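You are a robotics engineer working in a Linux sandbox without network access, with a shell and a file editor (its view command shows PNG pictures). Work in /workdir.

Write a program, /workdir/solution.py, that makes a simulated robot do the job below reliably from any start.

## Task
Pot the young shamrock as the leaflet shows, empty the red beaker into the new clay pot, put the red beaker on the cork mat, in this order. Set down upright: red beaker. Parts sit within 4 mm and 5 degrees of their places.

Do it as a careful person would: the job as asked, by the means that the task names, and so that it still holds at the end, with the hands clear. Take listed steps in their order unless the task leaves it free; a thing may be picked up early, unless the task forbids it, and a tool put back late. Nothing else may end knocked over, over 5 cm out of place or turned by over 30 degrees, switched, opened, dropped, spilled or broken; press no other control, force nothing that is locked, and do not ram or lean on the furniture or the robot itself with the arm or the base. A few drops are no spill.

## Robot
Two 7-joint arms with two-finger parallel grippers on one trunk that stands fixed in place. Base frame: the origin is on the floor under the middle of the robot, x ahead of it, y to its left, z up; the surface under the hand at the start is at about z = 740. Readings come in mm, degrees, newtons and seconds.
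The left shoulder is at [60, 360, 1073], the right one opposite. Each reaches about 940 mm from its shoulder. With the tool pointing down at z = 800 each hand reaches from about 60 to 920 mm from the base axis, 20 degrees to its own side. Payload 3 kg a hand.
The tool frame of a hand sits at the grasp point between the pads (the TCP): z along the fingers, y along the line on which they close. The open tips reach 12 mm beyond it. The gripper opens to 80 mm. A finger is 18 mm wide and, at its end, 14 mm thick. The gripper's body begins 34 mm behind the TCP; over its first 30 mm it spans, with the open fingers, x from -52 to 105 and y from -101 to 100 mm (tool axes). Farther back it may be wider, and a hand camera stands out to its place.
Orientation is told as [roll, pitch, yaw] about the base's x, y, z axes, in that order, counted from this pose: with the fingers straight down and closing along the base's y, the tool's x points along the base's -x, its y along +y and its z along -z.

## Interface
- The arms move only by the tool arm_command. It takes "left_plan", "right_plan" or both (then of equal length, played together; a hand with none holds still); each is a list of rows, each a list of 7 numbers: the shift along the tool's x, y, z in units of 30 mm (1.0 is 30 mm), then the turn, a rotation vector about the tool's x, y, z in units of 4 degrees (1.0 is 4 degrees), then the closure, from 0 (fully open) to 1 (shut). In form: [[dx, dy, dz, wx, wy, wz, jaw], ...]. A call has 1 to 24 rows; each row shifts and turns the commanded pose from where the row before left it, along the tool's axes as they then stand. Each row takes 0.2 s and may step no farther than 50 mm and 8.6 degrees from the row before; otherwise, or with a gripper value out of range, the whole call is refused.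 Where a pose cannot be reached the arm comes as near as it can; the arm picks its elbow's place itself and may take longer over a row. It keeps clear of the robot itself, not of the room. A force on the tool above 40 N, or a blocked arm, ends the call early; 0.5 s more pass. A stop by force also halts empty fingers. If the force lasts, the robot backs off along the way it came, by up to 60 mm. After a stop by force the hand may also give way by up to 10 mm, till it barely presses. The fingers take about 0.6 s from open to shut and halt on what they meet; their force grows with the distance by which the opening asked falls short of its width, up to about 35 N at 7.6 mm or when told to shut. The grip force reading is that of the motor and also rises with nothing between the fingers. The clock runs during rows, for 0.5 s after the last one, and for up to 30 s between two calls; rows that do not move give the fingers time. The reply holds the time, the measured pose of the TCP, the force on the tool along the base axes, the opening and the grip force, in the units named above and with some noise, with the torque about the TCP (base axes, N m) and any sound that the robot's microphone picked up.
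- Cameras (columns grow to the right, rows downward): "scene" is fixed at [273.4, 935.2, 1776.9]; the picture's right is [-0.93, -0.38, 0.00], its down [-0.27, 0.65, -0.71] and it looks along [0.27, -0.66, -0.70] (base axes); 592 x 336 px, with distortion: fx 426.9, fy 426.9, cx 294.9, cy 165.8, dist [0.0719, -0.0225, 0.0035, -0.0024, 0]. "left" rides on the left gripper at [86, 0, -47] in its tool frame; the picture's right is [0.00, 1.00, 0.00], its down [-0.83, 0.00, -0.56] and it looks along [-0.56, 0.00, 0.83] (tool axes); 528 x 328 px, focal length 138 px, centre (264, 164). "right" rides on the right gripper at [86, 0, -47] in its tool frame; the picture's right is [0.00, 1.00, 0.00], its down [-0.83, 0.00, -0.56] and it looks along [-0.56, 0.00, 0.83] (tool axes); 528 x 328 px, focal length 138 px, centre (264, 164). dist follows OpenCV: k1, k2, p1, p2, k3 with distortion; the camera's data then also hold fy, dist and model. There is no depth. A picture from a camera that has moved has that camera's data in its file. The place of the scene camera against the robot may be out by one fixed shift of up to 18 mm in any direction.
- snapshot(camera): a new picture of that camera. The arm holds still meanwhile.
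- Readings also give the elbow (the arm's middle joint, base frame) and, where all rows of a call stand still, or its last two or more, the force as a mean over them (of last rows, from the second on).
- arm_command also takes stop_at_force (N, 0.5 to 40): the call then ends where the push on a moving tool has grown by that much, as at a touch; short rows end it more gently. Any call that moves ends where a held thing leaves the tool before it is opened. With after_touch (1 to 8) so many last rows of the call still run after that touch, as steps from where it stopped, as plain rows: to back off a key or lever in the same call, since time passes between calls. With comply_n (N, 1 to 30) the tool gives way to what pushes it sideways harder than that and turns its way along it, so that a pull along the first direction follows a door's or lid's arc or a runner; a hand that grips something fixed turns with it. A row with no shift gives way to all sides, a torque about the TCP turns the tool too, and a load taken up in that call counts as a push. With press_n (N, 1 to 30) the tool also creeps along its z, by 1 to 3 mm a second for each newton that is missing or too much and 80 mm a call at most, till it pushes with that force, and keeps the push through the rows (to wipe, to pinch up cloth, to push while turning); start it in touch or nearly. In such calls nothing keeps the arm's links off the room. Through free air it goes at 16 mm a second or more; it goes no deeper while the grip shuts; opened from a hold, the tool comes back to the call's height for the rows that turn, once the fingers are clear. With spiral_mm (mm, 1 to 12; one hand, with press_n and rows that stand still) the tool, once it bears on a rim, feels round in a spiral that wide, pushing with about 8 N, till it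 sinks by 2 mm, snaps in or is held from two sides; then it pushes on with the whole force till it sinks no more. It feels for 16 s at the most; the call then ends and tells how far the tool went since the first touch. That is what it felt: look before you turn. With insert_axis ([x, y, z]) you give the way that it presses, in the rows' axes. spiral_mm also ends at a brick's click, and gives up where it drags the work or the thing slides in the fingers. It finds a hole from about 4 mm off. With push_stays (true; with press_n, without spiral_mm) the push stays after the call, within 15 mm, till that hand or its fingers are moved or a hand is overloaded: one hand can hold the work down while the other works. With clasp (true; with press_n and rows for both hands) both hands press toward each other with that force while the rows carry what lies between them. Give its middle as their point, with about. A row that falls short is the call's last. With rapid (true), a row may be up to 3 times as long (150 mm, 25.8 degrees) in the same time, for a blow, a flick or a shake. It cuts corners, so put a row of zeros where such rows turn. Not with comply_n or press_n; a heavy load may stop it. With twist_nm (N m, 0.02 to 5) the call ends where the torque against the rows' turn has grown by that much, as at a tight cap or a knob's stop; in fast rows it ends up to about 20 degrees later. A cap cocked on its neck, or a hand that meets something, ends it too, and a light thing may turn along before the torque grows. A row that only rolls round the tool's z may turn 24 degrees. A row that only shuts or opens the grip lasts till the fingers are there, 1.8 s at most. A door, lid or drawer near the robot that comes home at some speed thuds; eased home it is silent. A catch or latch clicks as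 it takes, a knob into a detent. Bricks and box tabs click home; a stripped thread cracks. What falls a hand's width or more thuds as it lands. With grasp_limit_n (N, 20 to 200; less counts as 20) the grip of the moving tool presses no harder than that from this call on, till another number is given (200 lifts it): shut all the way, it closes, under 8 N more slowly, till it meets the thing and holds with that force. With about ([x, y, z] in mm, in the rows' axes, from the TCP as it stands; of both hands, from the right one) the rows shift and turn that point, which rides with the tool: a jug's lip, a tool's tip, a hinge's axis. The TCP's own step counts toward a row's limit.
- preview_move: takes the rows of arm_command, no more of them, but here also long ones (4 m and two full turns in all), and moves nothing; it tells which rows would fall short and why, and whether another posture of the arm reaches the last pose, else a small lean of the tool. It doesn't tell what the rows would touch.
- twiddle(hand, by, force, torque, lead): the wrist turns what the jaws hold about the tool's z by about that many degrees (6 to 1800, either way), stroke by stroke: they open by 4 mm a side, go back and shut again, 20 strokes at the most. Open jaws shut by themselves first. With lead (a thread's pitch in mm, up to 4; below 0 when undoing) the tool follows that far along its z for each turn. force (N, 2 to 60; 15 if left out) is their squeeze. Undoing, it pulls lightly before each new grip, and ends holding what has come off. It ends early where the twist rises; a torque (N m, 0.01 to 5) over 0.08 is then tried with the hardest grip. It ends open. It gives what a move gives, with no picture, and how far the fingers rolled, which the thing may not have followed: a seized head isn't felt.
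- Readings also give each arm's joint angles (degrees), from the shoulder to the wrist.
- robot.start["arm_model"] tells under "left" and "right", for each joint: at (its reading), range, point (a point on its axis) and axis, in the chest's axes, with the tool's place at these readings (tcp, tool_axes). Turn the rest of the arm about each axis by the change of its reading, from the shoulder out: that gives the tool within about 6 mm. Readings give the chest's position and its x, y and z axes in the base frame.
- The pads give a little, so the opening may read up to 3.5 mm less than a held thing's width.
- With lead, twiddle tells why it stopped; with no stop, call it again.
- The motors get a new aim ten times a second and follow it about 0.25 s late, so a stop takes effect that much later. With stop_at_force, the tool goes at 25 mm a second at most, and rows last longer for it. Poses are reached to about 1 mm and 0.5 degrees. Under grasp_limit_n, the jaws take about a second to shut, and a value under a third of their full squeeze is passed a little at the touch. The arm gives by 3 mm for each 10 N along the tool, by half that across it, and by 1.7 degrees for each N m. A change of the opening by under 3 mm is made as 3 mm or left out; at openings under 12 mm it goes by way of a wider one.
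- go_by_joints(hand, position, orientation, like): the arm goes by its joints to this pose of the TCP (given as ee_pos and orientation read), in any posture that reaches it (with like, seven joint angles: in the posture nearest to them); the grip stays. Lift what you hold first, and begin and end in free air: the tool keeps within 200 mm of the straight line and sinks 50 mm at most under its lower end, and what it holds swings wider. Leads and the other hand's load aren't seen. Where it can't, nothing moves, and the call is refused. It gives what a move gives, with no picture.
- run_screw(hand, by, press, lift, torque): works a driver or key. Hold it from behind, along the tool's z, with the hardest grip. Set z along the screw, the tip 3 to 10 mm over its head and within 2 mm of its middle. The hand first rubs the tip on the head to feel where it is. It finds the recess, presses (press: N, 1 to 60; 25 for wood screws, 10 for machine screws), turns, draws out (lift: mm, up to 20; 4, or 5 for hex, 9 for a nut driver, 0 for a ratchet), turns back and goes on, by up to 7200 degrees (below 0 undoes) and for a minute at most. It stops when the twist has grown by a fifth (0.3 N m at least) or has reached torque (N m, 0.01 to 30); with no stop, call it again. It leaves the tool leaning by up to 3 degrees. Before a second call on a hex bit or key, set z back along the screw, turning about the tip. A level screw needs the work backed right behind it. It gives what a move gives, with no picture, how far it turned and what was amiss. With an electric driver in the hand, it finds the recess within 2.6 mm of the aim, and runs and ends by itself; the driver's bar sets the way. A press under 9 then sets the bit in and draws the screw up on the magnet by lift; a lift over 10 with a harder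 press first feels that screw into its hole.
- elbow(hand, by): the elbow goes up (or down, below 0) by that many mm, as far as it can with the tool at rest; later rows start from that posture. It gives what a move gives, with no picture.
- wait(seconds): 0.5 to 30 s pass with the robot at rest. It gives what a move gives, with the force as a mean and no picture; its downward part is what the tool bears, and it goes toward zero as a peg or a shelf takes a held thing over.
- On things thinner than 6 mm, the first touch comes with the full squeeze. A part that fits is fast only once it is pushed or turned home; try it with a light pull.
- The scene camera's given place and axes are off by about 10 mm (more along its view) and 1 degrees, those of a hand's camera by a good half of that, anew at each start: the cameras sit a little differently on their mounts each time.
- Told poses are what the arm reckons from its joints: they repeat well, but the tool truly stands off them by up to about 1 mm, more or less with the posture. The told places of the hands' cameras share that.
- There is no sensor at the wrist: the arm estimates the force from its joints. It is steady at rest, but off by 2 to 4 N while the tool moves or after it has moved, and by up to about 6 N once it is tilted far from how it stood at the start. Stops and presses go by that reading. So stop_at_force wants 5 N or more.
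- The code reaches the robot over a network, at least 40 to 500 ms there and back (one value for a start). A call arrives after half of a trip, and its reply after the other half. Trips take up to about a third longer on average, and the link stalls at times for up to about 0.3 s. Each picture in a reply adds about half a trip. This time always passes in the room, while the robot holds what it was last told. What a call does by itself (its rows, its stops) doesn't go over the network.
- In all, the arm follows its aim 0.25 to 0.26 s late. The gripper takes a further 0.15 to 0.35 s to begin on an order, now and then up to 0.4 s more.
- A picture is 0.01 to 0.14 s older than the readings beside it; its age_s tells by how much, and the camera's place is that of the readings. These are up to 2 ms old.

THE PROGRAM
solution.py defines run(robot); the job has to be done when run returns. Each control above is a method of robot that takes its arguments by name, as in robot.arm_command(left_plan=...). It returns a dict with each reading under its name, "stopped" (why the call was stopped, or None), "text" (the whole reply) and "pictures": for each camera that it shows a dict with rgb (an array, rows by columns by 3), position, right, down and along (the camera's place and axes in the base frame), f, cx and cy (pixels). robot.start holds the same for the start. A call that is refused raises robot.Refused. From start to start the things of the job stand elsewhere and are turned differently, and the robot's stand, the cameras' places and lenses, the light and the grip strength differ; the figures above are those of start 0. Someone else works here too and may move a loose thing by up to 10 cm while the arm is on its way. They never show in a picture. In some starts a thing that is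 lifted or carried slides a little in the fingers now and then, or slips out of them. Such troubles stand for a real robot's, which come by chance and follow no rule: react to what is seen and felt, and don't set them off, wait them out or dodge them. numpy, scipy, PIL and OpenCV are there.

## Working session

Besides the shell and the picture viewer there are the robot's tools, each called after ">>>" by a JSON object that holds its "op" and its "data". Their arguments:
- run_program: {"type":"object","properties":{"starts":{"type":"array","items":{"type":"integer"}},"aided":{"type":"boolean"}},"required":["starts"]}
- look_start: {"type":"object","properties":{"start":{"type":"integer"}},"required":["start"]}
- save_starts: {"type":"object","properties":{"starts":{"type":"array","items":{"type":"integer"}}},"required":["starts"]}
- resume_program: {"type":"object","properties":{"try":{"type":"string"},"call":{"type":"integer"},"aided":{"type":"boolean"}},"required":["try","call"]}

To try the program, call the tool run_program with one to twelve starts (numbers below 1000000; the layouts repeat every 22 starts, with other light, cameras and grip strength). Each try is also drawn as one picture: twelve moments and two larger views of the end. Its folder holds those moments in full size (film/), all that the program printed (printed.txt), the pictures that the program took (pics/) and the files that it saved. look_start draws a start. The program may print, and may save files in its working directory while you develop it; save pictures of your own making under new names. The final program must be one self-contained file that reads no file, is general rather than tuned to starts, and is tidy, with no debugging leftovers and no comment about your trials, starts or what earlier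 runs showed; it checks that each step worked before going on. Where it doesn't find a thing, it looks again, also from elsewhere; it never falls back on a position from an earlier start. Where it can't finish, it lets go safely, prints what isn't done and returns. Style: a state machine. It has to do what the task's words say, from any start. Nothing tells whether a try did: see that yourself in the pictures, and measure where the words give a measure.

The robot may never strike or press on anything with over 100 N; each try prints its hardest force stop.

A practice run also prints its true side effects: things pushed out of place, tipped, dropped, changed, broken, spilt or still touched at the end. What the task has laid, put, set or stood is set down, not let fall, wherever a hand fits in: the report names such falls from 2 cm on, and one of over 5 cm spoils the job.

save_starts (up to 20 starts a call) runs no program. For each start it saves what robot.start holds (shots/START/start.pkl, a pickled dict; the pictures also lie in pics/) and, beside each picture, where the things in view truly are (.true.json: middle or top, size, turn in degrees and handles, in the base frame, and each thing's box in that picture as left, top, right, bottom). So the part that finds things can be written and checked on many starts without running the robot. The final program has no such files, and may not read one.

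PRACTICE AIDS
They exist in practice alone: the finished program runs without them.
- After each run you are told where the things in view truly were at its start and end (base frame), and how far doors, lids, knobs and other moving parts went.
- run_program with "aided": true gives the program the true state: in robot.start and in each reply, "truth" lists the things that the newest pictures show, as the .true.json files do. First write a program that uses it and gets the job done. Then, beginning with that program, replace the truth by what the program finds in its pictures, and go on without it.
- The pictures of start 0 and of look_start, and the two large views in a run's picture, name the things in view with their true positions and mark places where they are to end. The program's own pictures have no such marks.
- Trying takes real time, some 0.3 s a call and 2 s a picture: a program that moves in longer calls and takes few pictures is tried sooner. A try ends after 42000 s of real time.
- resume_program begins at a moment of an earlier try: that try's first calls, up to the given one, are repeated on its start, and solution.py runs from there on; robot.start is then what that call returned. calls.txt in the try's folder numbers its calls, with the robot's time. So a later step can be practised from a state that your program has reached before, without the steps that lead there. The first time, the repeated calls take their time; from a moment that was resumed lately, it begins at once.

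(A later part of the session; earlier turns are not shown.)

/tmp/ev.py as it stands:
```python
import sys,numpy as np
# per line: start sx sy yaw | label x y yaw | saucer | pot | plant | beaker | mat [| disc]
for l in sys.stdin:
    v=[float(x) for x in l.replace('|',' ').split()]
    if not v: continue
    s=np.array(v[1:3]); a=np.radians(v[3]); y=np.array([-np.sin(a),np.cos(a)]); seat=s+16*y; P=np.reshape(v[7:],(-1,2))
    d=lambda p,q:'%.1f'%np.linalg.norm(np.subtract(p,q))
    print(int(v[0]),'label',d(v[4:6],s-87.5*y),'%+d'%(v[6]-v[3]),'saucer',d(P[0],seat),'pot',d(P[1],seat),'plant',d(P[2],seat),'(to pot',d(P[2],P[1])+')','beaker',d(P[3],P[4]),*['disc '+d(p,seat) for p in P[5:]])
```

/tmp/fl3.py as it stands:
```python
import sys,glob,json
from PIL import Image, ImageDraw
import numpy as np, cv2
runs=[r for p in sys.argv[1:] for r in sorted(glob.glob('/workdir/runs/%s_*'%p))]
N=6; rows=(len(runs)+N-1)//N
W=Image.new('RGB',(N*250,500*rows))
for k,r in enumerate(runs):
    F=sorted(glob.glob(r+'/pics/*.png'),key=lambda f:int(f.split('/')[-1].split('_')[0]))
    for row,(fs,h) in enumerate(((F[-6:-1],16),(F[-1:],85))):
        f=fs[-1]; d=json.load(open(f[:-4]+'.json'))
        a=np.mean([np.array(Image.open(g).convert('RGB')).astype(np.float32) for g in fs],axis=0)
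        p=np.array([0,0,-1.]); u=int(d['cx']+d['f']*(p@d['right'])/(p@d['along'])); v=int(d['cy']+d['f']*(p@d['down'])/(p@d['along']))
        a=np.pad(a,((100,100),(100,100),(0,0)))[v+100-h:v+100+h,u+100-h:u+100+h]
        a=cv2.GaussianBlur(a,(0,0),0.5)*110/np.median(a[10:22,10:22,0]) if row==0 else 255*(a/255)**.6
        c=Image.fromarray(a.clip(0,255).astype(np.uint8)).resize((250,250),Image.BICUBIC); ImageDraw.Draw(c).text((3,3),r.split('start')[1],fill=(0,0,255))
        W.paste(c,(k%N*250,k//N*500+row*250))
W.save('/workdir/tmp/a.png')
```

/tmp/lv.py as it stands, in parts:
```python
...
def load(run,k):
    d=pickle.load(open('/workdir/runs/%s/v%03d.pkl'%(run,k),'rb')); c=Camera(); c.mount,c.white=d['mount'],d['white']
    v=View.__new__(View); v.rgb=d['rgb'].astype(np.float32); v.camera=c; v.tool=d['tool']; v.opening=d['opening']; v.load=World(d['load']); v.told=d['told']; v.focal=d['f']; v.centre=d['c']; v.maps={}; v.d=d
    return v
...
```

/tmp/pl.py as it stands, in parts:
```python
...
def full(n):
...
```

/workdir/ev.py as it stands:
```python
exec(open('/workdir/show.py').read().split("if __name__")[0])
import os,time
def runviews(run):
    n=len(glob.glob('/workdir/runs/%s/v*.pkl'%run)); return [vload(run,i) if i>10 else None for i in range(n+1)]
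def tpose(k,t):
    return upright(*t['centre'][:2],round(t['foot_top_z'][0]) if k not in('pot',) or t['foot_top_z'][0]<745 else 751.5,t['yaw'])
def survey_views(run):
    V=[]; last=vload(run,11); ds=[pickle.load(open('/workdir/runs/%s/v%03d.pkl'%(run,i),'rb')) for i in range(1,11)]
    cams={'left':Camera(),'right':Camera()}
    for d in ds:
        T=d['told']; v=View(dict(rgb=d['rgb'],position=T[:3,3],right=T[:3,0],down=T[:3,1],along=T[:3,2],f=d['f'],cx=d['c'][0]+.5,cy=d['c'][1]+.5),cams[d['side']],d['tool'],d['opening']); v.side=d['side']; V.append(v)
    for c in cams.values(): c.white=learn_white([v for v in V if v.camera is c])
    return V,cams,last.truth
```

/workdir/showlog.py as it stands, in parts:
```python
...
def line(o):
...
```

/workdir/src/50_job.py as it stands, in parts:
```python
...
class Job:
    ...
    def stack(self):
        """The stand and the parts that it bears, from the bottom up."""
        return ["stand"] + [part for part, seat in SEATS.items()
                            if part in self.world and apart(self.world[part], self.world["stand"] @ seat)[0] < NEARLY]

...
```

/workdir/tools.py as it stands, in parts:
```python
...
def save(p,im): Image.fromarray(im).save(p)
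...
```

View /workdir/tmp/b.png

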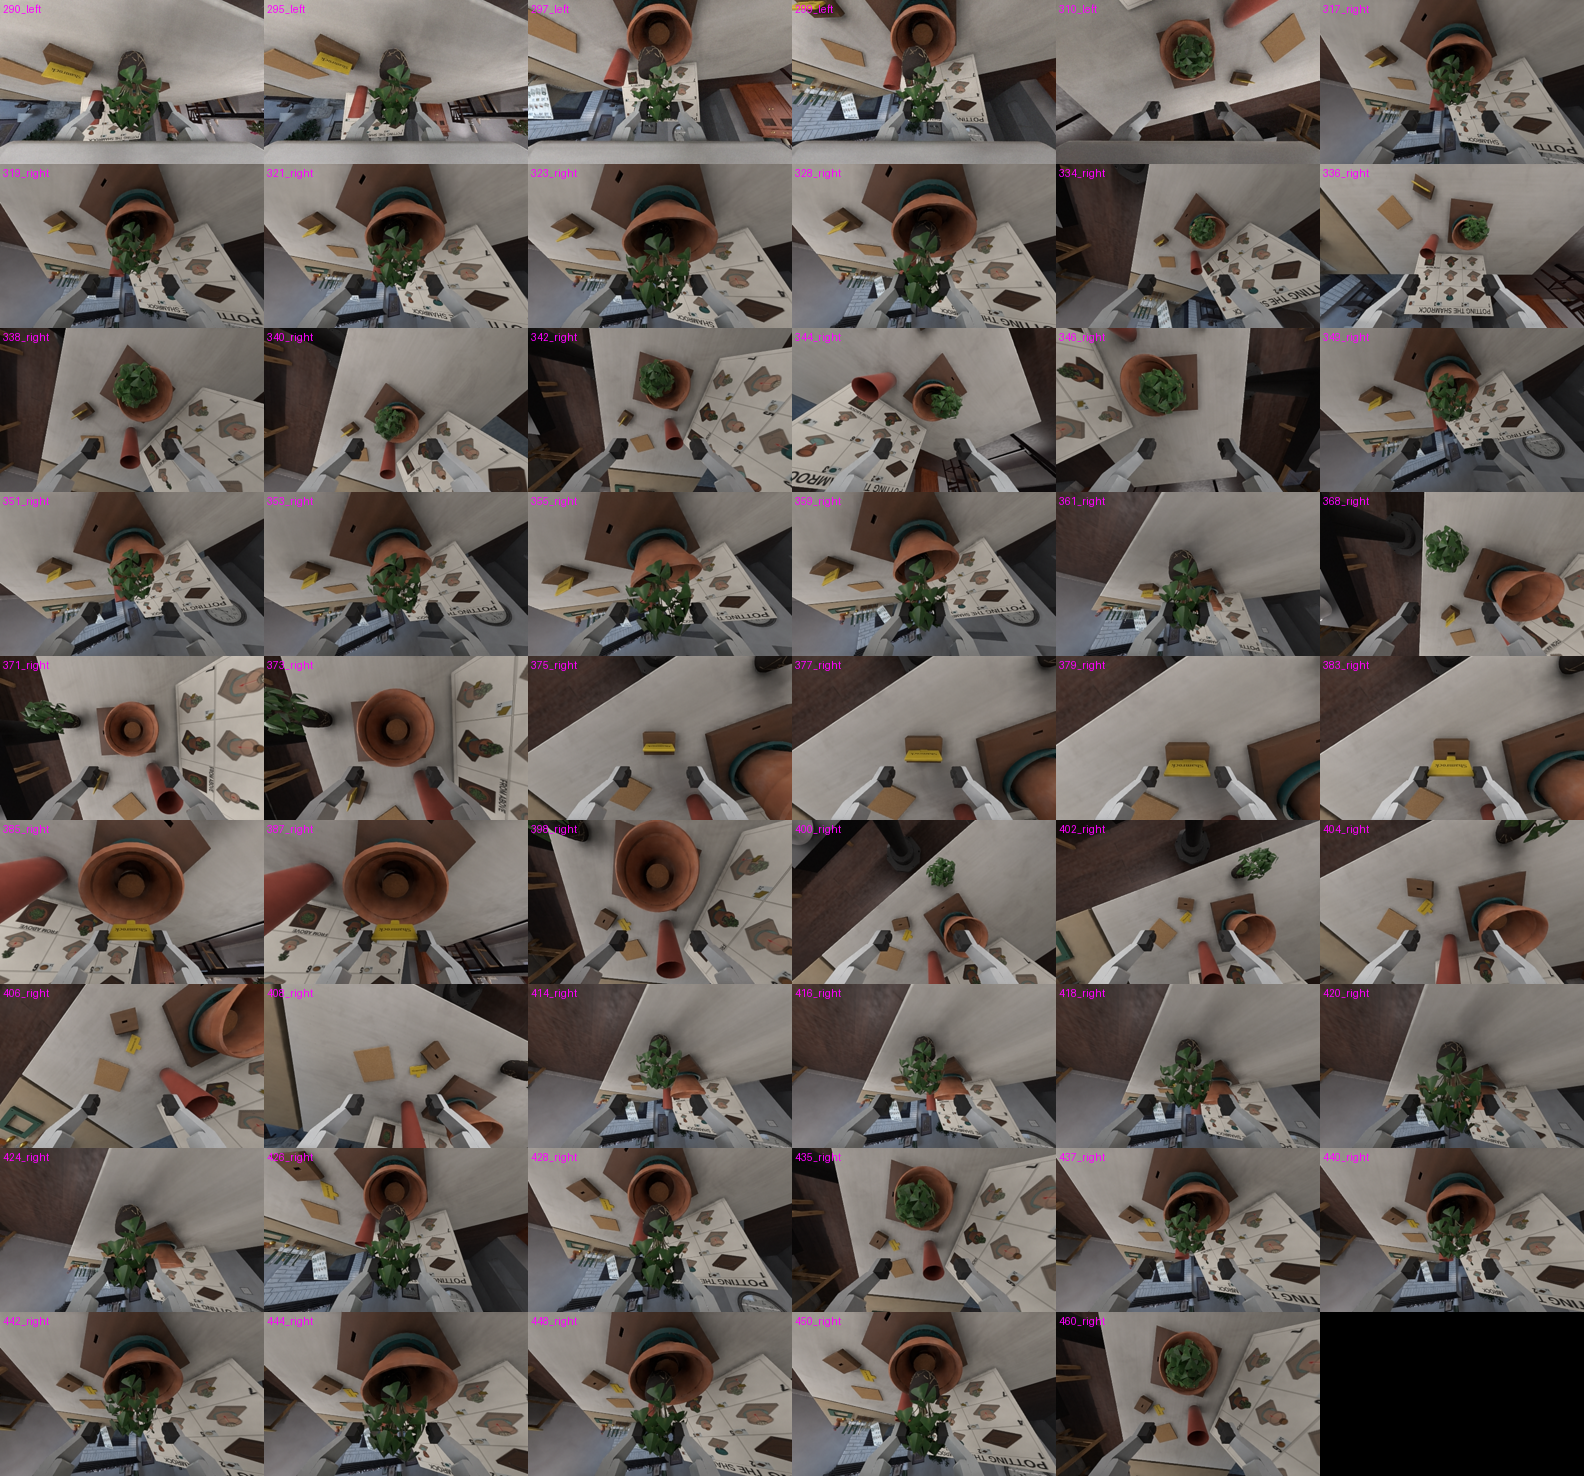

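```bash
cd /workdir && cat > /tmp/lab.py <<'E'
import glob,json
from PIL import Image, ImageDraw
import numpy as np
num=lambda f:int(f.split('/')[-1].split('_')[0])
W=Image.new('RGB',(1500,600)); row=0
for r,P,yaw,lo in (('runs/206_start1116',(701,-111,776),-96,560),('runs/206_start1117',(681,-20,776),-91,280)):
    P=np.array(P,float); n=np.array([-np.sin(np.radians(yaw)),np.cos(np.radians(yaw)),0]); C={1:[],-1:[]}
    for f in sorted(glob.glob(r+'/pics/*.png'),key=num):
        if num(f)<lo or 'scene' in f: continue
        d=json.load(open(f[:-4]+'.json')); q=P-d['position']; z=q@d['along']
        if z<30: continue
        u=d['cx']+d['f']*(q@d['right'])/z; v=d['cy']+d['f']*(q@d['down'])/z
        if not(15<u<513 and 15<v<313): continue
        im=Image.open(f).convert('RGB'); h=max(12,d['f']*40/z); c=im.crop((int(u-h),int(v-h),int(u+h),int(v+h))); a=np.array(c).astype(int)
        y=((a[...,0]>1.8*a[...,2])&(a[...,1]>0.75*a[...,0])&(a[...,0]>60)).sum()
        C[int(np.sign(q@n))].append((y,f,c))
    k=0
    for s in (1,-1):
        for y,f,c in sorted(C[s],key=lambda t:-t[0])[:3 if s==1 else 2]:
            c=Image.fromarray((255*(np.array(c.resize((300,300),Image.BICUBIC))/255)**.7).astype(np.uint8)); ImageDraw.Draw(c).text((3,3),r[-4:]+' '+f.split('/')[-1]+(' outer' if s==1 else ' inner'),fill=(255,0,255)); W.paste(c,(300*k,300*row)); k+=1
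    row+=1
W.save('tmp/b.png')
E
python3 /tmp/lab.py; awk '$1>=355 && $1<=368' runs/206_start1116/calls.txt
```

```text
355 766.5 s snapshot
356 768.9 s arm_command
357 769.3 s snapshot
358 771.5 s arm_command
359 771.9 s snapshot
360 775.1 s arm_command
361 775.5 s snapshot
362 780.1 s arm_command
363 784.2 s go_by_joints
364 785.7 s arm_command
365 790.3 s arm_command
366 790.7 s snapshot
367 792.5 s arm_command
368 793.0 s snapshot
```

View /workdir/tmp/b.png

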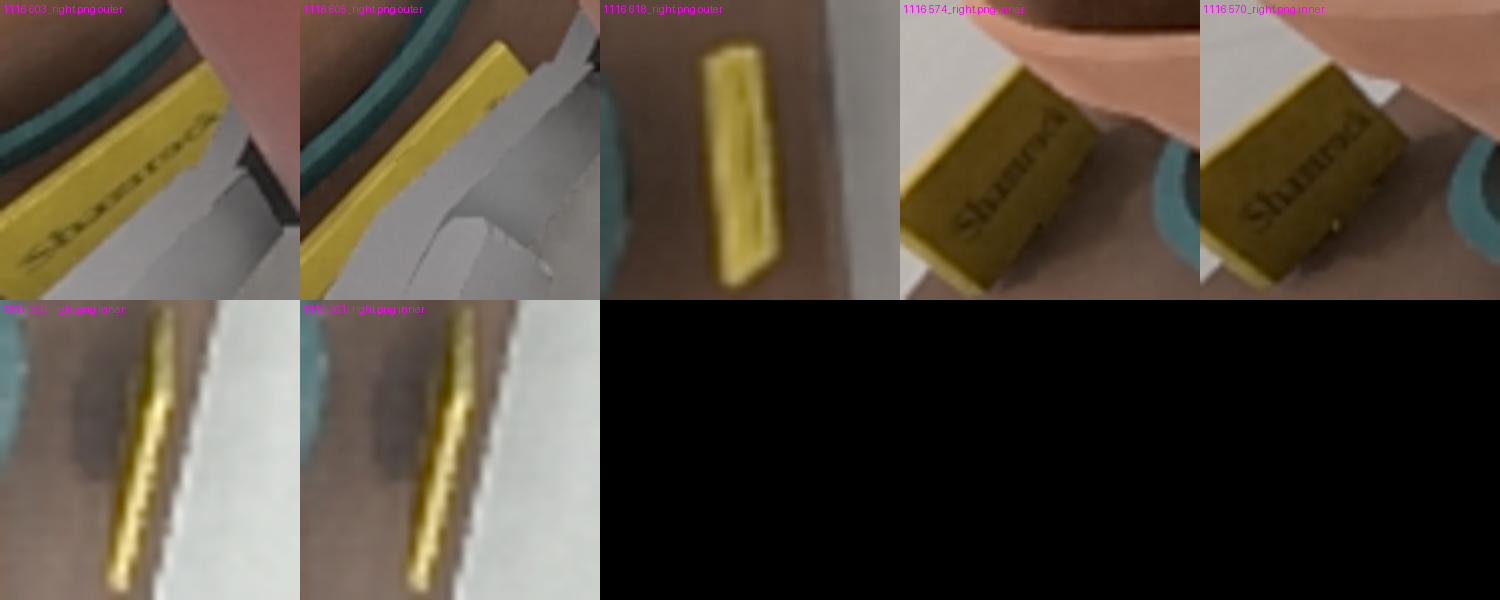

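```bash
cd /workdir && cat > /tmp/pv.py <<'E'
import glob,json,sys
from PIL import Image, ImageDraw
import numpy as np
num=lambda f:int(f.split('/')[-1].split('_')[0])
r=sys.argv[1]; c=np.array([float(sys.argv[2]),float(sys.argv[3])]); T=[]
for f in sorted(glob.glob(r+'/pics/*.png'),key=num):
    if 'scene' in f: continue
    d=json.load(open(f[:-4]+'.json')); e=np.array(d['position'])
    if np.linalg.norm(e[:2]-c)<12 and 1010<e[2]<1040:
        import cv2
        g=np.stack(np.meshgrid(np.arange(-90,90,.45),np.arange(-90,90,.45),indexing='ij'),-1)+c
        q=np.concatenate([g,np.full(g.shape[:2]+(1,),850.)],-1)-e; z=q@d['along']
        uv=np.stack([d['cx']-.5+d['f']*(q@d['right'])/z,d['cy']-.5+d['f']*(q@d['down'])/z],-1).astype(np.float32)
        a=cv2.remap(np.array(Image.open(f).convert('RGB')),uv,None,cv2.INTER_CUBIC)
        im=Image.fromarray((255*(a/255)**.6).astype(np.uint8)); D=ImageDraw.Draw(im); D.text((3,3),f.split('/')[-1],fill=(255,0,255))
        D.line((200,0,200,400),fill=(0,0,255)); D.line((0,200,400,200),fill=(0,0,255)); T.append(im); print(f,e)
W=Image.new('RGB',(400*len(T),400))
for k,t in enumerate(T): W.paste(t,(400*k,0))
W.save('tmp/b.png')
E
python3 /tmp/pv.py runs/206_start1120 720 33.5; sed -n 75,95p src/40_planner.py; sed -n 143,165p src/40_planner.py
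```

```text
runs/206_start1120/pics/151_left.png [ 717.9   33.4 1025.8]
runs/206_start1120/pics/257_right.png [ 720.2   33.  1024.6]
runs/206_start1120/pics/493_left.png [ 720.9   36.1 1022.4]
    edge_grip(0, azimuth, lean, abs(lean) / 15) for azimuth in range(0, 360, 90) for lean in (0, -20, 20, 35, 48)])

# The pour: at each tilt of the beaker, how far its lip is from the pot's axis and above the pot's foot, and where it
# is in its sweep along the rim. Soil heaps up steeply, so the lip goes to and fro while most of it flows; the last
# crumbs lock together and only slide off a very steep wall.
POUR = np.array([(0, 104, 250, 1), (30, 94, 226, 1), (60, 76, 168, 1), (80, 64, 122, 1), (100, 62, 95, 1),
                 (115, 63.5, 101, 1), (117.5, 64.5, 102, 0), (120, 65, 104, 1), (122.5, 65.5, 106, 0),
                 (125, 66.5, 109, 1), (127.5, 67.5, 112, 0), (140, 72, 125, 0), (152, 72, 141, 0)])
LEAD_IN = (0, 0.5, 1, 1.5, 2, 3)
LEG = 6
STAGES = np.transpose([np.interp([*LEAD_IN, *4 + np.arange(8 * LEG + 1) / LEG], range(len(POUR)), column)
                       for column in POUR.T])
LIP = np.array([29.0, 0.0, 140.0])

# One heap would reach the rim, so the soil goes to two places. The stages at which the lip is midway in its sweep,
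# and at which half of the soil is out.
MIDWAY, HALF = len(LEAD_IN) + 3 * LEG // 2, len(LEAD_IN) + 3 * LEG

# The ways to pour: where the lip ends, seen from the shamrock, on which side the hand is, and how wide the sweep is.
# The best come first: a narrow sweep makes a high heap, and the last crumbs glance off leaves that reach far out.
POURS = sorted(product(range(0, 360, 10), (90, -90, 60, -60), (65, 48, 30)),
    return np.array(goals)


def pourings(world, earlier=None):
    """The goals of pouring, well away from an earlier one."""
    def stage(side, sweep, tilt, radius, height, share):
        # The beaker is skewed so that the hand stays off the leaves, and rolled so that the hand need not go so far.
        sense = np.sign(side)
        lip = upright(yaw=sense * sweep * share) @ upright(-radius, 0, height, -9 * sense)
        roll = side + (85 * sense - side) * share * sweep / 100
        return lip @ frame(axes=turning((0, tilt, 0))) @ upright(*-LIP, roll)

    swings = {kind: np.array([stage(*kind, *row) for row in STAGES]) for kind in {pour[1:] for pour in POURS}}
    middle = place_of(world["pot"]) + place_of(world["shamrock"] - world["pot"]) * (0.5, 0.5, 0)
    goals = np.array([upright(*middle, yaw_of(world["shamrock"]) + end + 180) @ swings[side, sweep]
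                      for end, side, sweep in POURS])
    if earlier is None:
        return goals
    return goals[np.linalg.norm(apply((goals - earlier)[:, MIDWAY], LIP[None])[:, 0], axis=1) > 72]


# ---------------------------------------------------------------------------------------------------- planning
```

View /workdir/tmp/b.png

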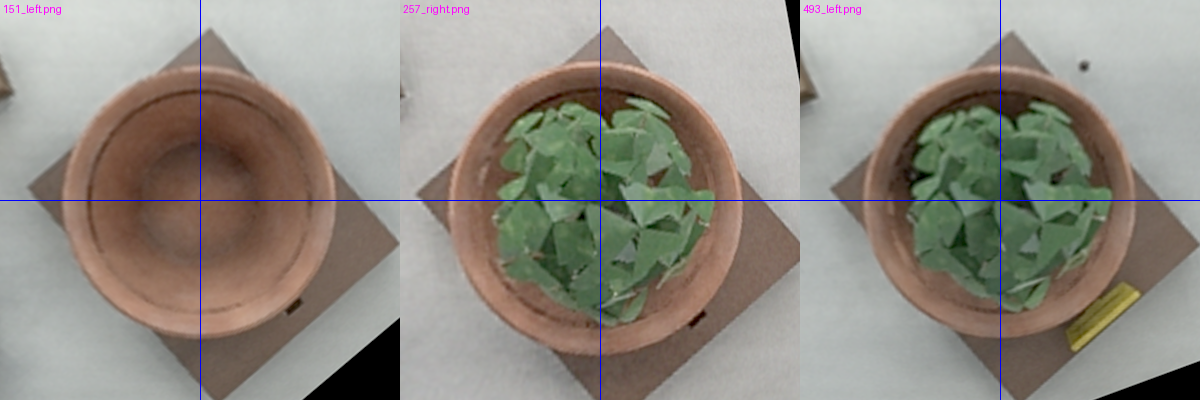

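>>> {"op": "run_program", "data": {"starts": [1122,1123,1124,1125,1126,1127,1128,1129,1130,1131]}}

```text
start 1122: the program ran to its end; ended at 967 s after 492 calls; force stops 0; side effects: none; picture: runs/207_start1122/film.png
truly, at the start (base frame, mm): wooden pot stand middle [799.0, -62.0, 750.0], turned -110.0 degrees; yellow name label middle [611.0, -185.0, 769.0], turned -66.0 degrees; glazed saucer middle [638.0, 170.0, 753.0], turned -9.0 degrees; new clay pot middle [815.0, 155.0, 783.0], turned -90.0 degrees; drainage disc middle [842.0, 308.0, 746.0], turned -101.0 degrees; coir disc middle [613.0, 445.0, 747.0], turned 102.0 degrees; young shamrock middle [736.0, -259.0, 763.0], turned -36.0 degrees; red beaker middle [878.0, -312.0, 810.0], turned -62.0 degrees; cork mat top [658.0, -388.0, 745.0], turned 8.0 degrees; fourth young leaf tuft middle [711.0, -267.0, 836.0], turned to 0.0 degrees (shut -45.0, open 60.0); third young leaf tuft middle [720.0, -239.0, 838.0], turned to 0.0 degrees (shut -45.0, open 60.0); fifth young leaf tuft middle [735.0, -287.0, 834.0], turned to 0.0 degrees (shut -45.0, open 60.0); second young leaf tuft middle [752.0, -237.0, 834.0], turned to 0.0 degrees (shut -45.0, open 60.0); first young leaf tuft middle [764.0, -270.0, 830.0], turned to 0.0 degrees (shut -45.0, open 60.0); little label block middle [611.0, -185.0, 750.0], turned -66.0 degrees; cork mat middle [658.0, -388.0, 743.0], turned 8.0 degrees
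truly, at the end (base frame, mm): wooden pot stand middle [799.0, -62.0, 750.0], turned -123.0 degrees; yellow name label middle [725.0, -14.0, 769.0], turned -123.0 degrees; glazed saucer middle [813.0, -71.0, 759.0], turned -24.0 degrees; new clay pot middle [812.0, -70.0, 795.0], turned -89.0 degrees; young shamrock middle [813.0, -70.0, 807.0], turned -19.0 degrees; red beaker middle [660.0, -389.0, 816.0], turned -109.0 degrees; cork mat top [658.0, -388.0, 745.0], turned 8.0 degrees
truly, parts that move: fourth young leaf tuft turns from -45 (shut) to 60 (open) degrees: 0 at the start, -12.8 to 0 on the way, -0.7 at the end; third young leaf tuft turns from -45 (shut) to 60 (open) degrees: 0 at the start, -0.1 to 0.9 on the way, 0.6 at the end; fifth young leaf tuft turns from -45 (shut) to 60 (open) degrees: 0 at the start, 0 to 0 on the way, 0 at the end; second young leaf tuft turns from -45 (shut) to 60 (open) degrees: 0 at the start, -21.6 to 0 on the way, -0.7 at the end; first young leaf tuft turns from -45 (shut) to 60 (open) degrees: 0 at the start, 0 to 0 on the way, -0 at the end

start 1123: the program ran to its end; ended at 737 s after 420 calls; force stops 0; side effects: none; picture: runs/207_start1123/film.png
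truly, at the start (base frame, mm): wooden pot stand middle [815.0, -55.0, 750.0], turned -97.0 degrees; yellow name label middle [632.0, -222.0, 769.0], turned -104.0 degrees; glazed saucer middle [592.0, 110.0, 753.0], turned 177.0 degrees; new clay pot middle [826.0, 201.0, 783.0], turned -81.0 degrees; drainage disc middle [592.0, 292.0, 746.0], turned -47.0 degrees; coir disc middle [780.0, 340.0, 747.0], turned 86.0 degrees; young shamrock middle [804.0, -223.0, 763.0], turned 8.0 degrees; red beaker middle [842.0, -348.0, 810.0], turned -130.0 degrees; cork mat top [652.0, -360.0, 745.0], turned 30.0 degrees; third young leaf tuft middle [779.0, -219.0, 838.0], turned to 0.0 degrees (shut -45.0, open 60.0); fourth young leaf tuft middle [791.0, -246.0, 836.0], turned to 0.0 degrees (shut -45.0, open 60.0); fifth young leaf tuft middle [823.0, -243.0, 834.0], turned to 0.0 degrees (shut -45.0, open 60.0); second young leaf tuft middle [800.0, -196.0, 834.0], turned to 0.0 degrees (shut -45.0, open 60.0); cork mat middle [652.0, -360.0, 743.0], turned 30.0 degrees; little label block middle [632.0, -222.0, 750.0], turned -104.0 degrees; first young leaf tuft middle [831.0, -211.0, 830.0], turned to 0.0 degrees (shut -45.0, open 60.0)
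truly, at the end (base frame, mm): wooden pot stand middle [790.0, -69.0, 750.0], turned -97.0 degrees; yellow name label middle [703.0, -59.0, 769.0], turned -96.0 degrees; glazed saucer middle [807.0, -71.0, 759.0], turned 173.0 degrees; new clay pot middle [805.0, -71.0, 795.0], turned -107.0 degrees; young shamrock middle [806.0, -70.0, 807.0], turned 7.0 degrees; red beaker middle [653.0, -360.0, 816.0], turned -120.0 degrees; cork mat top [652.0, -360.0, 745.0], turned 30.0 degrees
truly, parts that move: third young leaf tuft turns from -45 (shut) to 60 (open) degrees: 0 at the start, 0 to 2 on the way, 0.6 at the end; fourth young leaf tuft turns from -45 (shut) to 60 (open) degrees: 0 at the start, -13.1 to 0 on the way, -0.6 at the end; fifth young leaf tuft turns from -45 (shut) to 60 (open) degrees: 0 at the start, 0 to 0 on the way, -0 at the end; second young leaf tuft turns from -45 (shut) to 60 (open) degrees: 0 at the start, -21.5 to 0 on the way, -0.6 at the end; first young leaf tuft turns from -45 (shut) to 60 (open) degrees: 0 at the start, 0 to 0.6 on the way, 0.2 at the end

start 1124: the program ran to its end; ended at 539 s after 318 calls; force stops 0; side effects: none; picture: runs/207_start1124/film.png
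truly, at the start (base frame, mm): wooden pot stand middle [787.0, 32.0, 750.0], turned 7.0 degrees; yellow name label middle [623.0, -75.0, 769.0], turned -109.0 degrees; glazed saucer middle [629.0, 288.0, 753.0], turned 36.0 degrees; new clay pot middle [857.0, 389.0, 783.0], turned 113.0 degrees; drainage disc middle [569.0, 468.0, 746.0], turned 135.0 degrees; coir disc middle [691.0, 504.0, 747.0], turned -70.0 degrees; young shamrock middle [805.0, -151.0, 763.0], turned 12.0 degrees; red beaker middle [783.0, -391.0, 810.0], turned 35.0 degrees; cork mat top [647.0, -246.0, 745.0], turned -43.0 degrees; cork mat middle [647.0, -246.0, 743.0], turned -43.0 degrees; third young leaf tuft middle [780.0, -150.0, 838.0], turned to 0.0 degrees (shut -45.0, open 60.0); fourth young leaf tuft middle [794.0, -176.0, 836.0], turned to 0.0 degrees (shut -45.0, open 60.0); little label block middle [623.0, -75.0, 750.0], turned -109.0 degrees; second young leaf tuft middle [799.0, -124.0, 834.0], turned to 0.0 degrees (shut -45.0, open 60.0)
truly, at the end (base frame, mm): wooden pot stand middle [787.0, 32.0, 750.0], turned 7.0 degrees; yellow name label middle [798.0, -55.0, 769.0], turned 7.0 degrees; glazed saucer middle [785.0, 47.0, 759.0], turned 45.0 degrees; new clay pot middle [785.0, 47.0, 795.0], turned 106.0 degrees; coir disc middle [789.0, 47.0, 777.0], turned -103.0 degrees; young shamrock middle [787.0, 48.0, 807.0], turned 23.0 degrees; red beaker middle [648.0, -247.0, 816.0], turned 35.0 degrees; cork mat top [647.0, -246.0, 745.0], turned -43.0 degrees
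truly, parts that move: third young leaf tuft turns from -45 (shut) to 60 (open) degrees: 0 at the start, 0 to 0.4 on the way, 0.3 at the end; fourth young leaf tuft turns from -45 (shut) to 60 (open) degrees: 0 at the start, -12.3 to 0 on the way, -0.6 at the end; second young leaf tuft turns from -45 (shut) to 60 (open) degrees: 0 at the start, -21.1 to 0 on the way, -0.5 at the end; first young leaf tuft turns from -45 (shut) to 60 (open) degrees: 0 at the start, 0 to 0 on the way, 0 at the end; fifth young leaf tuft turns from -45 (shut) to 60 (open) degrees: 0 at the start, 0 to 0 on the way, -0 at the end

start 1125: the program ran to its end; ended at 1145 s after 595 calls; force stops 0; side effects: none; picture: runs/207_start1125/film.png
truly, at the start (base frame, mm): wooden pot stand middle [741.0, 21.0, 750.0], turned -89.0 degrees; yellow name label middle [632.0, -127.0, 769.0], turned -100.0 degrees; glazed saucer middle [639.0, 272.0, 753.0], turned -81.0 degrees; new clay pot middle [852.0, 247.0, 783.0], turned -76.0 degrees; drainage disc middle [782.0, 441.0, 746.0], turned -102.0 degrees; coir disc middle [615.0, 434.0, 747.0], turned 7.0 degrees; young shamrock middle [670.0, -422.0, 763.0], turned 180.0 degrees; red beaker middle [753.0, -165.0, 810.0], turned 157.0 degrees; cork mat top [625.0, -265.0, 745.0], turned -118.0 degrees; fifth young leaf tuft middle [655.0, -399.0, 834.0], turned to 0.0 degrees (shut -45.0, open 60.0); first young leaf tuft middle [642.0, -430.0, 830.0], turned to 0.0 degrees (shut -45.0, open 60.0); fourth young leaf tuft middle [686.0, -400.0, 836.0], turned to 0.0 degrees (shut -45.0, open 60.0); cork mat middle [625.0, -265.0, 743.0], turned -118.0 degrees; third young leaf tuft middle [695.0, -429.0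, 838.0], turned to 0.0 degrees (shut -45.0, open 60.0); second young leaf tuft middle [671.0, -450.0, 834.0], turned to 0.0 degrees (shut -45.0, open 60.0); little label block middle [632.0, -127.0, 750.0], turned -100.0 degrees
truly, at the end (base frame, mm): wooden pot stand middle [741.0, 20.0, 750.0], turned -89.0 degrees; yellow name label middle [654.0, 18.0, 769.0], turned -89.0 degrees; glazed saucer middle [758.0, 21.0, 759.0], turned -125.0 degrees; new clay pot middle [757.0, 22.0, 795.0], turned -88.0 degrees; young shamrock middle [758.0, 20.0, 807.0], turned 121.0 degrees; red beaker middle [625.0, -265.0, 816.0], turned -56.0 degrees; cork mat top [624.0, -265.0, 745.0], turned -118.0 degrees
truly, parts that move: fifth young leaf tuft turns from -45 (shut) to 60 (open) degrees: 0 at the start, 0 to 0 on the way, -0 at the end; first young leaf tuft turns from -45 (shut) to 60 (open) degrees: 0 at the start, -0.2 to 0 on the way, -0.2 at the end; fourth young leaf tuft turns from -45 (shut) to 60 (open) degrees: 0 at the start, -11.9 to 0 on the way, -0.6 at the end; third young leaf tuft turns from -45 (shut) to 60 (open) degrees: 0 at the start, -0.1 to 0.3 on the way, 0.3 at the end; second young leaf tuft turns from -45 (shut) to 60 (open) degrees: 0 at the start, -21.4 to 0 on the way, -0.7 at the end

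start 1126: the program ran to its end; ended at 742 s after 380 calls; force stops 0; side effects: none; picture: runs/207_start1126/film.png
truly, at the start (base frame, mm): wooden pot stand middle [677.0, 42.0, 750.0], turned -63.0 degrees; yellow name label middle [623.0, -138.0, 769.0], turned -99.0 degrees; glazed saucer middle [651.0, 270.0, 753.0], turned -168.0 degrees; new clay pot middle [854.0, 396.0, 783.0], turned 87.0 degrees; drainage disc middle [583.0, 439.0, 746.0], turned -116.0 degrees; coir disc middle [717.0, 411.0, 747.0], turned 50.0 degrees; young shamrock middle [745.0, -314.0, 763.0], turned 125.0 degrees; red beaker middle [787.0, -162.0, 810.0], turned 85.0 degrees; cork mat top [589.0, -290.0, 745.0], turned -87.0 degrees; first young leaf tuft middle [722.0, -296.0, 830.0], turned to 0.0 degrees (shut -45.0, open 60.0); second young leaf tuft middle [723.0, -330.0, 834.0], turned to 0.0 degrees (shut -45.0, open 60.0); fifth young leaf tuft middle [754.0, -288.0, 834.0], turned to 0.0 degrees (shut -45.0, open 60.0); little label block middle [623.0, -138.0, 750.0], turned -99.0 degrees; third young leaf tuft middle [754.0, -338.0, 838.0], turned to 0.0 degrees (shut -45.0, open 60.0); fourth young leaf tuft middle [772.0, -314.0, 836.0], turned to 0.0 degrees (shut -45.0, open 60.0); cork mat middle [589.0, -290.0, 743.0], turned -87.0 degrees
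truly, at the end (base frame, mm): wooden pot stand middle [677.0, 42.0, 750.0], turned -63.0 degrees; yellow name label middle [599.0, 2.0, 769.0], turned -62.0 degrees; glazed saucer middle [692.0, 50.0, 759.0], turned 159.0 degrees; new clay pot middle [692.0, 50.0, 795.0], turned 53.0 degrees; young shamrock middle [689.0, 52.0, 807.0], turned 154.0 degrees; red beaker middle [590.0, -291.0, 816.0], turned -46.0 degrees; cork mat top [589.0, -290.0, 745.0], turned -87.0 degrees
truly, parts that move: first young leaf tuft turns from -45 (shut) to 60 (open) degrees: 0 at the start, -4.3 to 0 on the way, -0.6 at the end; second young leaf tuft turns from -45 (shut) to 60 (open) degrees: 0 at the start, -18.3 to 0 on the way, -0.5 at the end; fifth young leaf tuft turns from -45 (shut) to 60 (open) degrees: 0 at the start, -28.8 to 0 on the way, -0.5 at the end; third young leaf tuft turns from -45 (shut) to 60 (open) degrees: 0 at the start, -0.7 to 0.2 on the way, -0.6 at the end; fourth young leaf tuft turns from -45 (shut) to 60 (open) degrees: 0 at the start, 0 to 0.2 on the way, 0.1 at the end

start 1127: the program ran to its end; ended at 753 s after 398 calls; force stops 0; side effects: none; picture: runs/207_start1127/film.png
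truly, at the start (base frame, mm): wooden pot stand middle [825.0, -74.0, 750.0], turned -103.0 degrees; yellow name label middle [619.0, -177.0, 769.0], turned -100.0 degrees; glazed saucer middle [604.0, 239.0, 753.0], turned -179.0 degrees; new clay pot middle [765.0, 288.0, 783.0], turned 89.0 degrees; drainage disc middle [590.0, 386.0, 746.0], turned -158.0 degrees; coir disc middle [742.0, 449.0, 747.0], turned -146.0 degrees; young shamrock middle [622.0, -1.0, 763.0], turned 142.0 degrees; red beaker middle [863.0, -316.0, 810.0], turned 91.0 degrees; cork mat top [653.0, -369.0, 745.0], turned -50.0 degrees; second young leaf tuft middle [605.0, -23.0, 834.0], turned to 0.0 degrees (shut -45.0, open 60.0); third young leaf tuft middle [637.0, -21.0, 838.0], turned to 0.0 degrees (shut -45.0, open 60.0); little label block middle [619.0, -177.0, 750.0], turned -100.0 degrees; first young leaf tuft middle [595.0, 11.0, 830.0], turned to 0.0 degrees (shut -45.0, open 60.0); fourth young leaf tuft middle [648.0, 7.0, 836.0], turned to 0.0 degrees (shut -45.0, open 60.0); fifth young leaf tuft middle [624.0, 27.0, 834.0], turned to 0.0 degrees (shut -45.0, open 60.0); cork mat middle [653.0, -369.0, 743.0], turned -50.0 degrees
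truly, at the end (base frame, mm): wooden pot stand middle [799.0, -89.0, 750.0], turned -103.0 degrees; yellow name label middle [715.0, -69.0, 769.0], turned -103.0 degrees; glazed saucer middle [815.0, -92.0, 759.0], turned 136.0 degrees; new clay pot middle [815.0, -93.0, 795.0], turned 149.0 degrees; young shamrock middle [818.0, -90.0, 807.0], turned 129.0 degrees; red beaker middle [654.0, -370.0, 816.0], turned 56.0 degrees; cork mat top [653.0, -369.0, 745.0], turned -50.0 degrees
truly, parts that move: second young leaf tuft turns from -45 (shut) to 60 (open) degrees: 0 at the start, -19 to 0 on the way, -0.6 at the end; third young leaf tuft turns from -45 (shut) to 60 (open) degrees: 0 at the start, 0 to 0.1 on the way, 0.1 at the end; first young leaf tuft turns from -45 (shut) to 60 (open) degrees: 0 at the start, -3.5 to 0 on the way, -0.6 at the end; fourth young leaf tuft turns from -45 (shut) to 60 (open) degrees: 0 at the start, 0 to 0 on the way, -0 at the end; fifth young leaf tuft turns from -45 (shut) to 60 (open) degrees: 0 at the start, -31 to 0 on the way, -0.4 at the end

start 1128: the program ran to its end; ended at 815 s after 417 calls; force stops 0; side effects: none; picture: runs/207_start1128/film.png
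truly, at the start (base frame, mm): wooden pot stand middle [777.0, -128.0, 750.0], turned 170.0 degrees; yellow name label middle [591.0, -256.0, 769.0], turned -67.0 degrees; glazed saucer middle [579.0, 125.0, 753.0], turned 49.0 degrees; new clay pot middle [823.0, 127.0, 783.0], turned -66.0 degrees; drainage disc middle [587.0, -81.0, 746.0], turned -30.0 degrees; coir disc middle [802.0, 365.0, 747.0], turned -135.0 degrees; young shamrock middle [851.0, -303.0, 763.0], turned -164.0 degrees; red beaker middle [774.0, -474.0, 810.0], turned 117.0 degrees; cork mat top [608.0, -420.0, 745.0], turned -1.0 degrees; cork mat middle [608.0, -420.0, 743.0], turned -1.0 degrees
truly, at the end (base frame, mm): wooden pot stand middle [776.0, -129.0, 750.0], turned -177.0 degrees; yellow name label middle [771.0, -41.0, 769.0], turned -178.0 degrees; glazed saucer middle [776.0, -146.0, 759.0], turned 42.0 degrees; new clay pot middle [778.0, -145.0, 795.0], turned -76.0 degrees; young shamrock middle [777.0, -145.0, 807.0], turned -155.0 degrees; red beaker middle [608.0, -420.0, 816.0], turned 107.0 degrees; cork mat middle [608.0, -420.0, 743.0], turned -1.0 degrees
truly, parts that move: fifth young leaf tuft turns from -45 (shut) to 60 (open) degrees: 0 at the start, -28.6 to 0 on the way, -0.5 at the end; fourth young leaf tuft turns from -45 (shut) to 60 (open) degrees: 0 at the start, 0 to 0 on the way, -0 at the end; first young leaf tuft turns from -45 (shut) to 60 (open) degrees: 0 at the start, -5.3 to 0 on the way, -0.2 at the end; third young leaf tuft turns from -45 (shut) to 60 (open) degrees: 0 at the start, 0 to 0 on the way, 0 at the end; second young leaf tuft turns from -45 (shut) to 60 (open) degrees: 0 at the start, -18.3 to 0 on the way, -0.6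 at the end

start 1129: the program ran to its end; ended at 1050 s after 518 calls; force stops 0; side effects: none; picture: runs/207_start1129/film.png
truly, at the start (base frame, mm): wooden pot stand middle [790.0, 17.0, 750.0], turned -84.0 degrees; yellow name label middle [616.0, -98.0, 769.0], turned -112.0 degrees; glazed saucer middle [758.0, 406.0, 753.0], turned 171.0 degrees; new clay pot middle [734.0, 223.0, 783.0], turned -177.0 degrees; drainage disc middle [604.0, 92.0, 746.0], turned 88.0 degrees; coir disc middle [615.0, 495.0, 747.0], turned -107.0 degrees; young shamrock middle [840.0, -154.0, 763.0], turned 45.0 degrees; red beaker middle [663.0, -397.0, 810.0], turned 152.0 degrees; cork mat top [588.0, -211.0, 745.0], turned 91.0 degrees; third young leaf tuft middle [818.0, -166.0, 838.0], turned to 0.0 degrees (shut -45.0, open 60.0); fourth young leaf tuft middle [844.0, -180.0, 836.0], turned to 0.0 degrees (shut -45.0, open 60.0); second young leaf tuft middle [820.0, -135.0, 834.0], turned to 0.0 degrees (shut -45.0, open 60.0); cork mat middle [588.0, -211.0, 743.0], turned 91.0 degrees
truly, at the end (base frame, mm): wooden pot stand middle [763.0, 31.0, 750.0], turned -85.0 degrees; yellow name label middle [676.0, 23.0, 769.0], turned -85.0 degrees; glazed saucer middle [780.0, 31.0, 759.0], turned 159.0 degrees; new clay pot middle [779.0, 32.0, 795.0], turned 150.0 degrees; young shamrock middle [780.0, 34.0, 807.0], turned 78.0 degrees; red beaker middle [589.0, -213.0, 816.0], turned 161.0 degrees; cork mat top [588.0, -211.0, 745.0], turned 91.0 degrees
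truly, parts that move: third young leaf tuft turns from -45 (shut) to 60 (open) degrees: 0 at the start, -0.9 to 0.1 on the way, -0.1 at the end; fourth young leaf tuft turns from -45 (shut) to 60 (open) degrees: 0 at the start, -12 to 0.6 on the way, -0.7 at the end; second young leaf tuft turns from -45 (shut) to 60 (open) degrees: 0 at the start, -21 to 0 on the way, -0.6 at the end; first young leaf tuft turns from -45 (shut) to 60 (open) degrees: 0 at the start, -2.8 to 0.7 on the way, -0.6 at the end; fifth young leaf tuft turns from -45 (shut) to 60 (open) degrees: 0 at the start, -30.9 to 0 on the way, -0.5 at the end

start 1130: the program ran to its end; ended at 423 s after 211 calls; force stops 0; side effects: none; picture: runs/207_start1130/film.png
truly, at the start (base frame, mm): wooden pot stand middle [644.0, -73.0, 750.0], turned -92.0 degrees; yellow name label middle [609.0, -264.0, 769.0], turned -98.0 degrees; glazed saucer middle [855.0, 298.0, 753.0], turned -52.0 degrees; new clay pot middle [633.0, 181.0, 783.0], turned 176.0 degrees; drainage disc middle [805.0, 76.0, 746.0], turned 131.0 degrees; coir disc middle [857.0, -25.0, 747.0], turned -115.0 degrees; young shamrock middle [901.0, -130.0, 763.0], turned -116.0 degrees; red beaker middle [705.0, -257.0, 810.0], turned -72.0 degrees; cork mat top [732.0, -480.0, 745.0], turned -73.0 degrees; little label block middle [609.0, -264.0, 750.0], turned -98.0 degrees
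truly, at the end (base frame, mm): wooden pot stand middle [644.0, -73.0, 750.0], turned -92.0 degrees; yellow name label middle [609.0, -264.0, 769.0], turned -98.0 degrees; glazed saucer middle [659.0, -74.0, 759.0], turned -111.0 degrees; new clay pot middle [727.0, 135.0, 798.0], turned 111.0 degrees; drainage disc middle [805.0, 76.0, 746.0], turned 131.0 degrees; coir disc middle [857.0, -25.0, 747.0], turned -115.0 degrees; young shamrock middle [860.0, -419.0, 763.0], turned -130.0 degrees; red beaker middle [720.0, -340.0, 810.0], turned -87.0 degrees; cork mat top [732.0, -480.0, 745.0], turned -73.0 degrees
truly, parts that move: fourth young leaf tuft turns from -45 (shut) to 60 (open) degrees: 0 at the start, -20 to 0 on the way, -0.2 at the end; fifth young leaf tuft turns from -45 (shut) to 60 (open) degrees: 0 at the start, -30.4 to 0 on the way, -0.6 at the end; third young leaf tuft turns from -45 (shut) to 60 (open) degrees: 0 at the start, 0 to 1.2 on the way, 0.1 at the end; first young leaf tuft turns from -45 (shut) to 60 (open) degrees: 0 at the start, -22.7 to 0 on the way, -0.7 at the end; second young leaf tuft turns from -45 (shut) to 60 (open) degrees: 0 at the start, -17.7 to 0.1 on the way, -0.6 at the end
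Stopped: no way to handle the pot
pot: not done
drainage disc: not done
coir disc: not done
shamrock: not done
label: not done
soil: not done
beaker: not done

start 1131: the program ran to its end; ended at 702 s after 358 calls; force stops 0; side effects: none; picture: runs/207_start1131/film.png
truly, at the start (base frame, mm): wooden pot stand middle [608.0, 9.0, 750.0], turned -2.0 degrees; yellow name label middle [612.0, -154.0, 769.0], turned -101.0 degrees; glazed saucer middle [620.0, 215.0, 753.0], turned -87.0 degrees; new clay pot middle [828.0, 218.0, 783.0], turned -86.0 degrees; drainage disc middle [716.0, 345.0, 746.0], turned -166.0 degrees; coir disc middle [884.0, 352.0, 747.0], turned 17.0 degrees; young shamrock middle [746.0, 82.0, 763.0], turned -90.0 degrees; red beaker middle [750.0, -309.0, 810.0], turned -45.0 degrees; cork mat top [611.0, -377.0, 745.0], turned -118.0 degrees; fourth young leaf tuft middle [725.0, 98.0, 836.0], turned to 0.0 degrees (shut -45.0, open 60.0); third young leaf tuft middle [753.0, 107.0, 838.0], turned to 0.0 degrees (shut -45.0, open 60.0); fifth young leaf tuft middle [723.0, 67.0, 834.0], turned to 0.0 degrees (shut -45.0, open 60.0); second young leaf tuft middle [774.0, 82.0, 834.0], turned to 0.0 degrees (shut -45.0, open 60.0); little label block middle [612.0, -154.0, 750.0], turned -101.0 degrees; first young leaf tuft middle [754.0, 54.0, 830.0], turned to 0.0 degrees (shut -45.0, open 60.0)
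truly, at the end (base frame, mm): wooden pot stand middle [608.0, 9.0, 750.0], turned -2.0 degrees; yellow name label middle [604.0, -78.0, 769.0], turned -2.0 degrees; glazed saucer middle [608.0, 25.0, 759.0], turned -91.0 degrees; new clay pot middle [608.0, 25.0, 795.0], turned -133.0 degrees; coir disc middle [607.0, 26.0, 777.0], turned -15.0 degrees; young shamrock middle [607.0, 25.0, 807.0], turned -42.0 degrees; red beaker middle [610.0, -377.0, 816.0], turned 144.0 degrees; cork mat top [611.0, -377.0, 745.0], turned -118.0 degrees; cork mat middle [611.0, -377.0, 743.0], turned -118.0 degrees
truly, parts that move: fourth young leaf tuft turns from -45 (shut) to 60 (open) degrees: 0 at the start, 0 to 0 on the way, -0 at the end; third young leaf tuft turns from -45 (shut) to 60 (open) degrees: 0 at the start, 0 to 0 on the way, -0 at the end; fifth young leaf tuft turns from -45 (shut) to 60 (open) degrees: 0 at the start, -28.2 to 0 on the way, -0.5 at the end; second young leaf tuft turns from -45 (shut) to 60 (open) degrees: 0 at the start, -17.7 to 0 on the way, -0.6 at the end; first young leaf tuft turns from -45 (shut) to 60 (open) degrees: 0 at the start, -0.8 to 0 on the way, -0.4 at the end
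```

```bash
cd /workdir; cmp solution.py tmp/clean_206.py && echo same; python3 /tmp/ev.py <<'E'
1122 799 -62 -123 725 -14 -123 813 -71 812 -70 813 -70 660 -389 658 -388
1123 790 -69 -97 703 -59 -96 807 -71 805 -71 806 -70 653 -360 652 -360
1124 787 32 7 798 -55 7 785 47 785 47 787 48 648 -247 647 -246 789 47
1125 741 20 -89 654 18 -89 758 21 757 22 758 20 625 -265 624 -265
1126 677 42 -63 599 2 -62 692 50 692 50 689 52 590 -291 589 -290
1127 799 -89 -103 715 -69 -103 815 -92 815 -93 818 -90 654 -370 653 -369
1128 776 -129 -177 771 -41 -178 776 -146 778 -145 777 -145 608 -420 608 -420
1129 763 31 -85 676 23 -85 780 31 779 32 780 34 589 -213 588 -211
1131 608 9 -2 604 -78 -2 608 25 608 25 607 25 610 -377 611 -377 607 26
E
wc -c runs/207_*/printed.txt; python3 /tmp/fl3.py 207
```

```text
same
1122 label 0.7 +0 saucer 0.6 pot 0.8 plant 0.9 (to pot 1.0) beaker 2.2
1123 label 0.7 +1 saucer 1.1 pot 0.9 plant 1.0 (to pot 1.4) beaker 1.0
1124 label 0.4 +0 saucer 0.9 pot 0.9 plant 2.0 (to pot 2.2) beaker 1.4 disc 4.0
1125 label 0.7 +0 saucer 1.2 pot 1.7 plant 1.0 (to pot 2.2) beaker 1.0
1126 label 0.3 +1 saucer 1.0 pot 1.0 plant 3.5 (to pot 3.6) beaker 1.4
1127 label 1.3 +0 saucer 0.7 pot 0.6 plant 4.3 (to pot 4.2) beaker 1.4
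1128 label 0.7 -1 saucer 1.3 pot 1.2 plant 0.2 (to pot 1.0) beaker 0.0
1129 label 0.4 +0 saucer 1.8 pot 0.4 plant 1.9 (to pot 2.2) beaker 2.2
1131 label 1.0 +0 saucer 0.6 pot 0.6 plant 1.6 (to pot 1.0) beaker 1.0 disc 1.9
  0 runs/207_start1122/printed.txt
  0 runs/207_start1123/printed.txt
  0 runs/207_start1124/printed.txt
  0 runs/207_start1125/printed.txt
  0 runs/207_start1126/printed.txt
  0 runs/207_start1127/printed.txt
  0 runs/207_start1128/printed.txt
  0 runs/207_start1129/printed.txt
159 runs/207_start1130/printed.txt
  0 runs/207_start1131/printed.txt
159 total/tmp/fl3.py:14: RuntimeWarning: invalid value encountered in divide
  a=cv2.GaussianBlur(a,(0,0),0.5)*110/np.median(a[10:22,10:22,0]) if row==0 else 255*(a/255)**.6
/tmp/fl3.py:15: RuntimeWarning: invalid value encountered in cast
  c=Image.fromarray(a.clip(0,255).astype(np.uint8)).resize((250,250),Image.BICUBIC); ImageDraw.Draw(c).text((3,3),r.split('start')[1],fill=(0,0,255))
```

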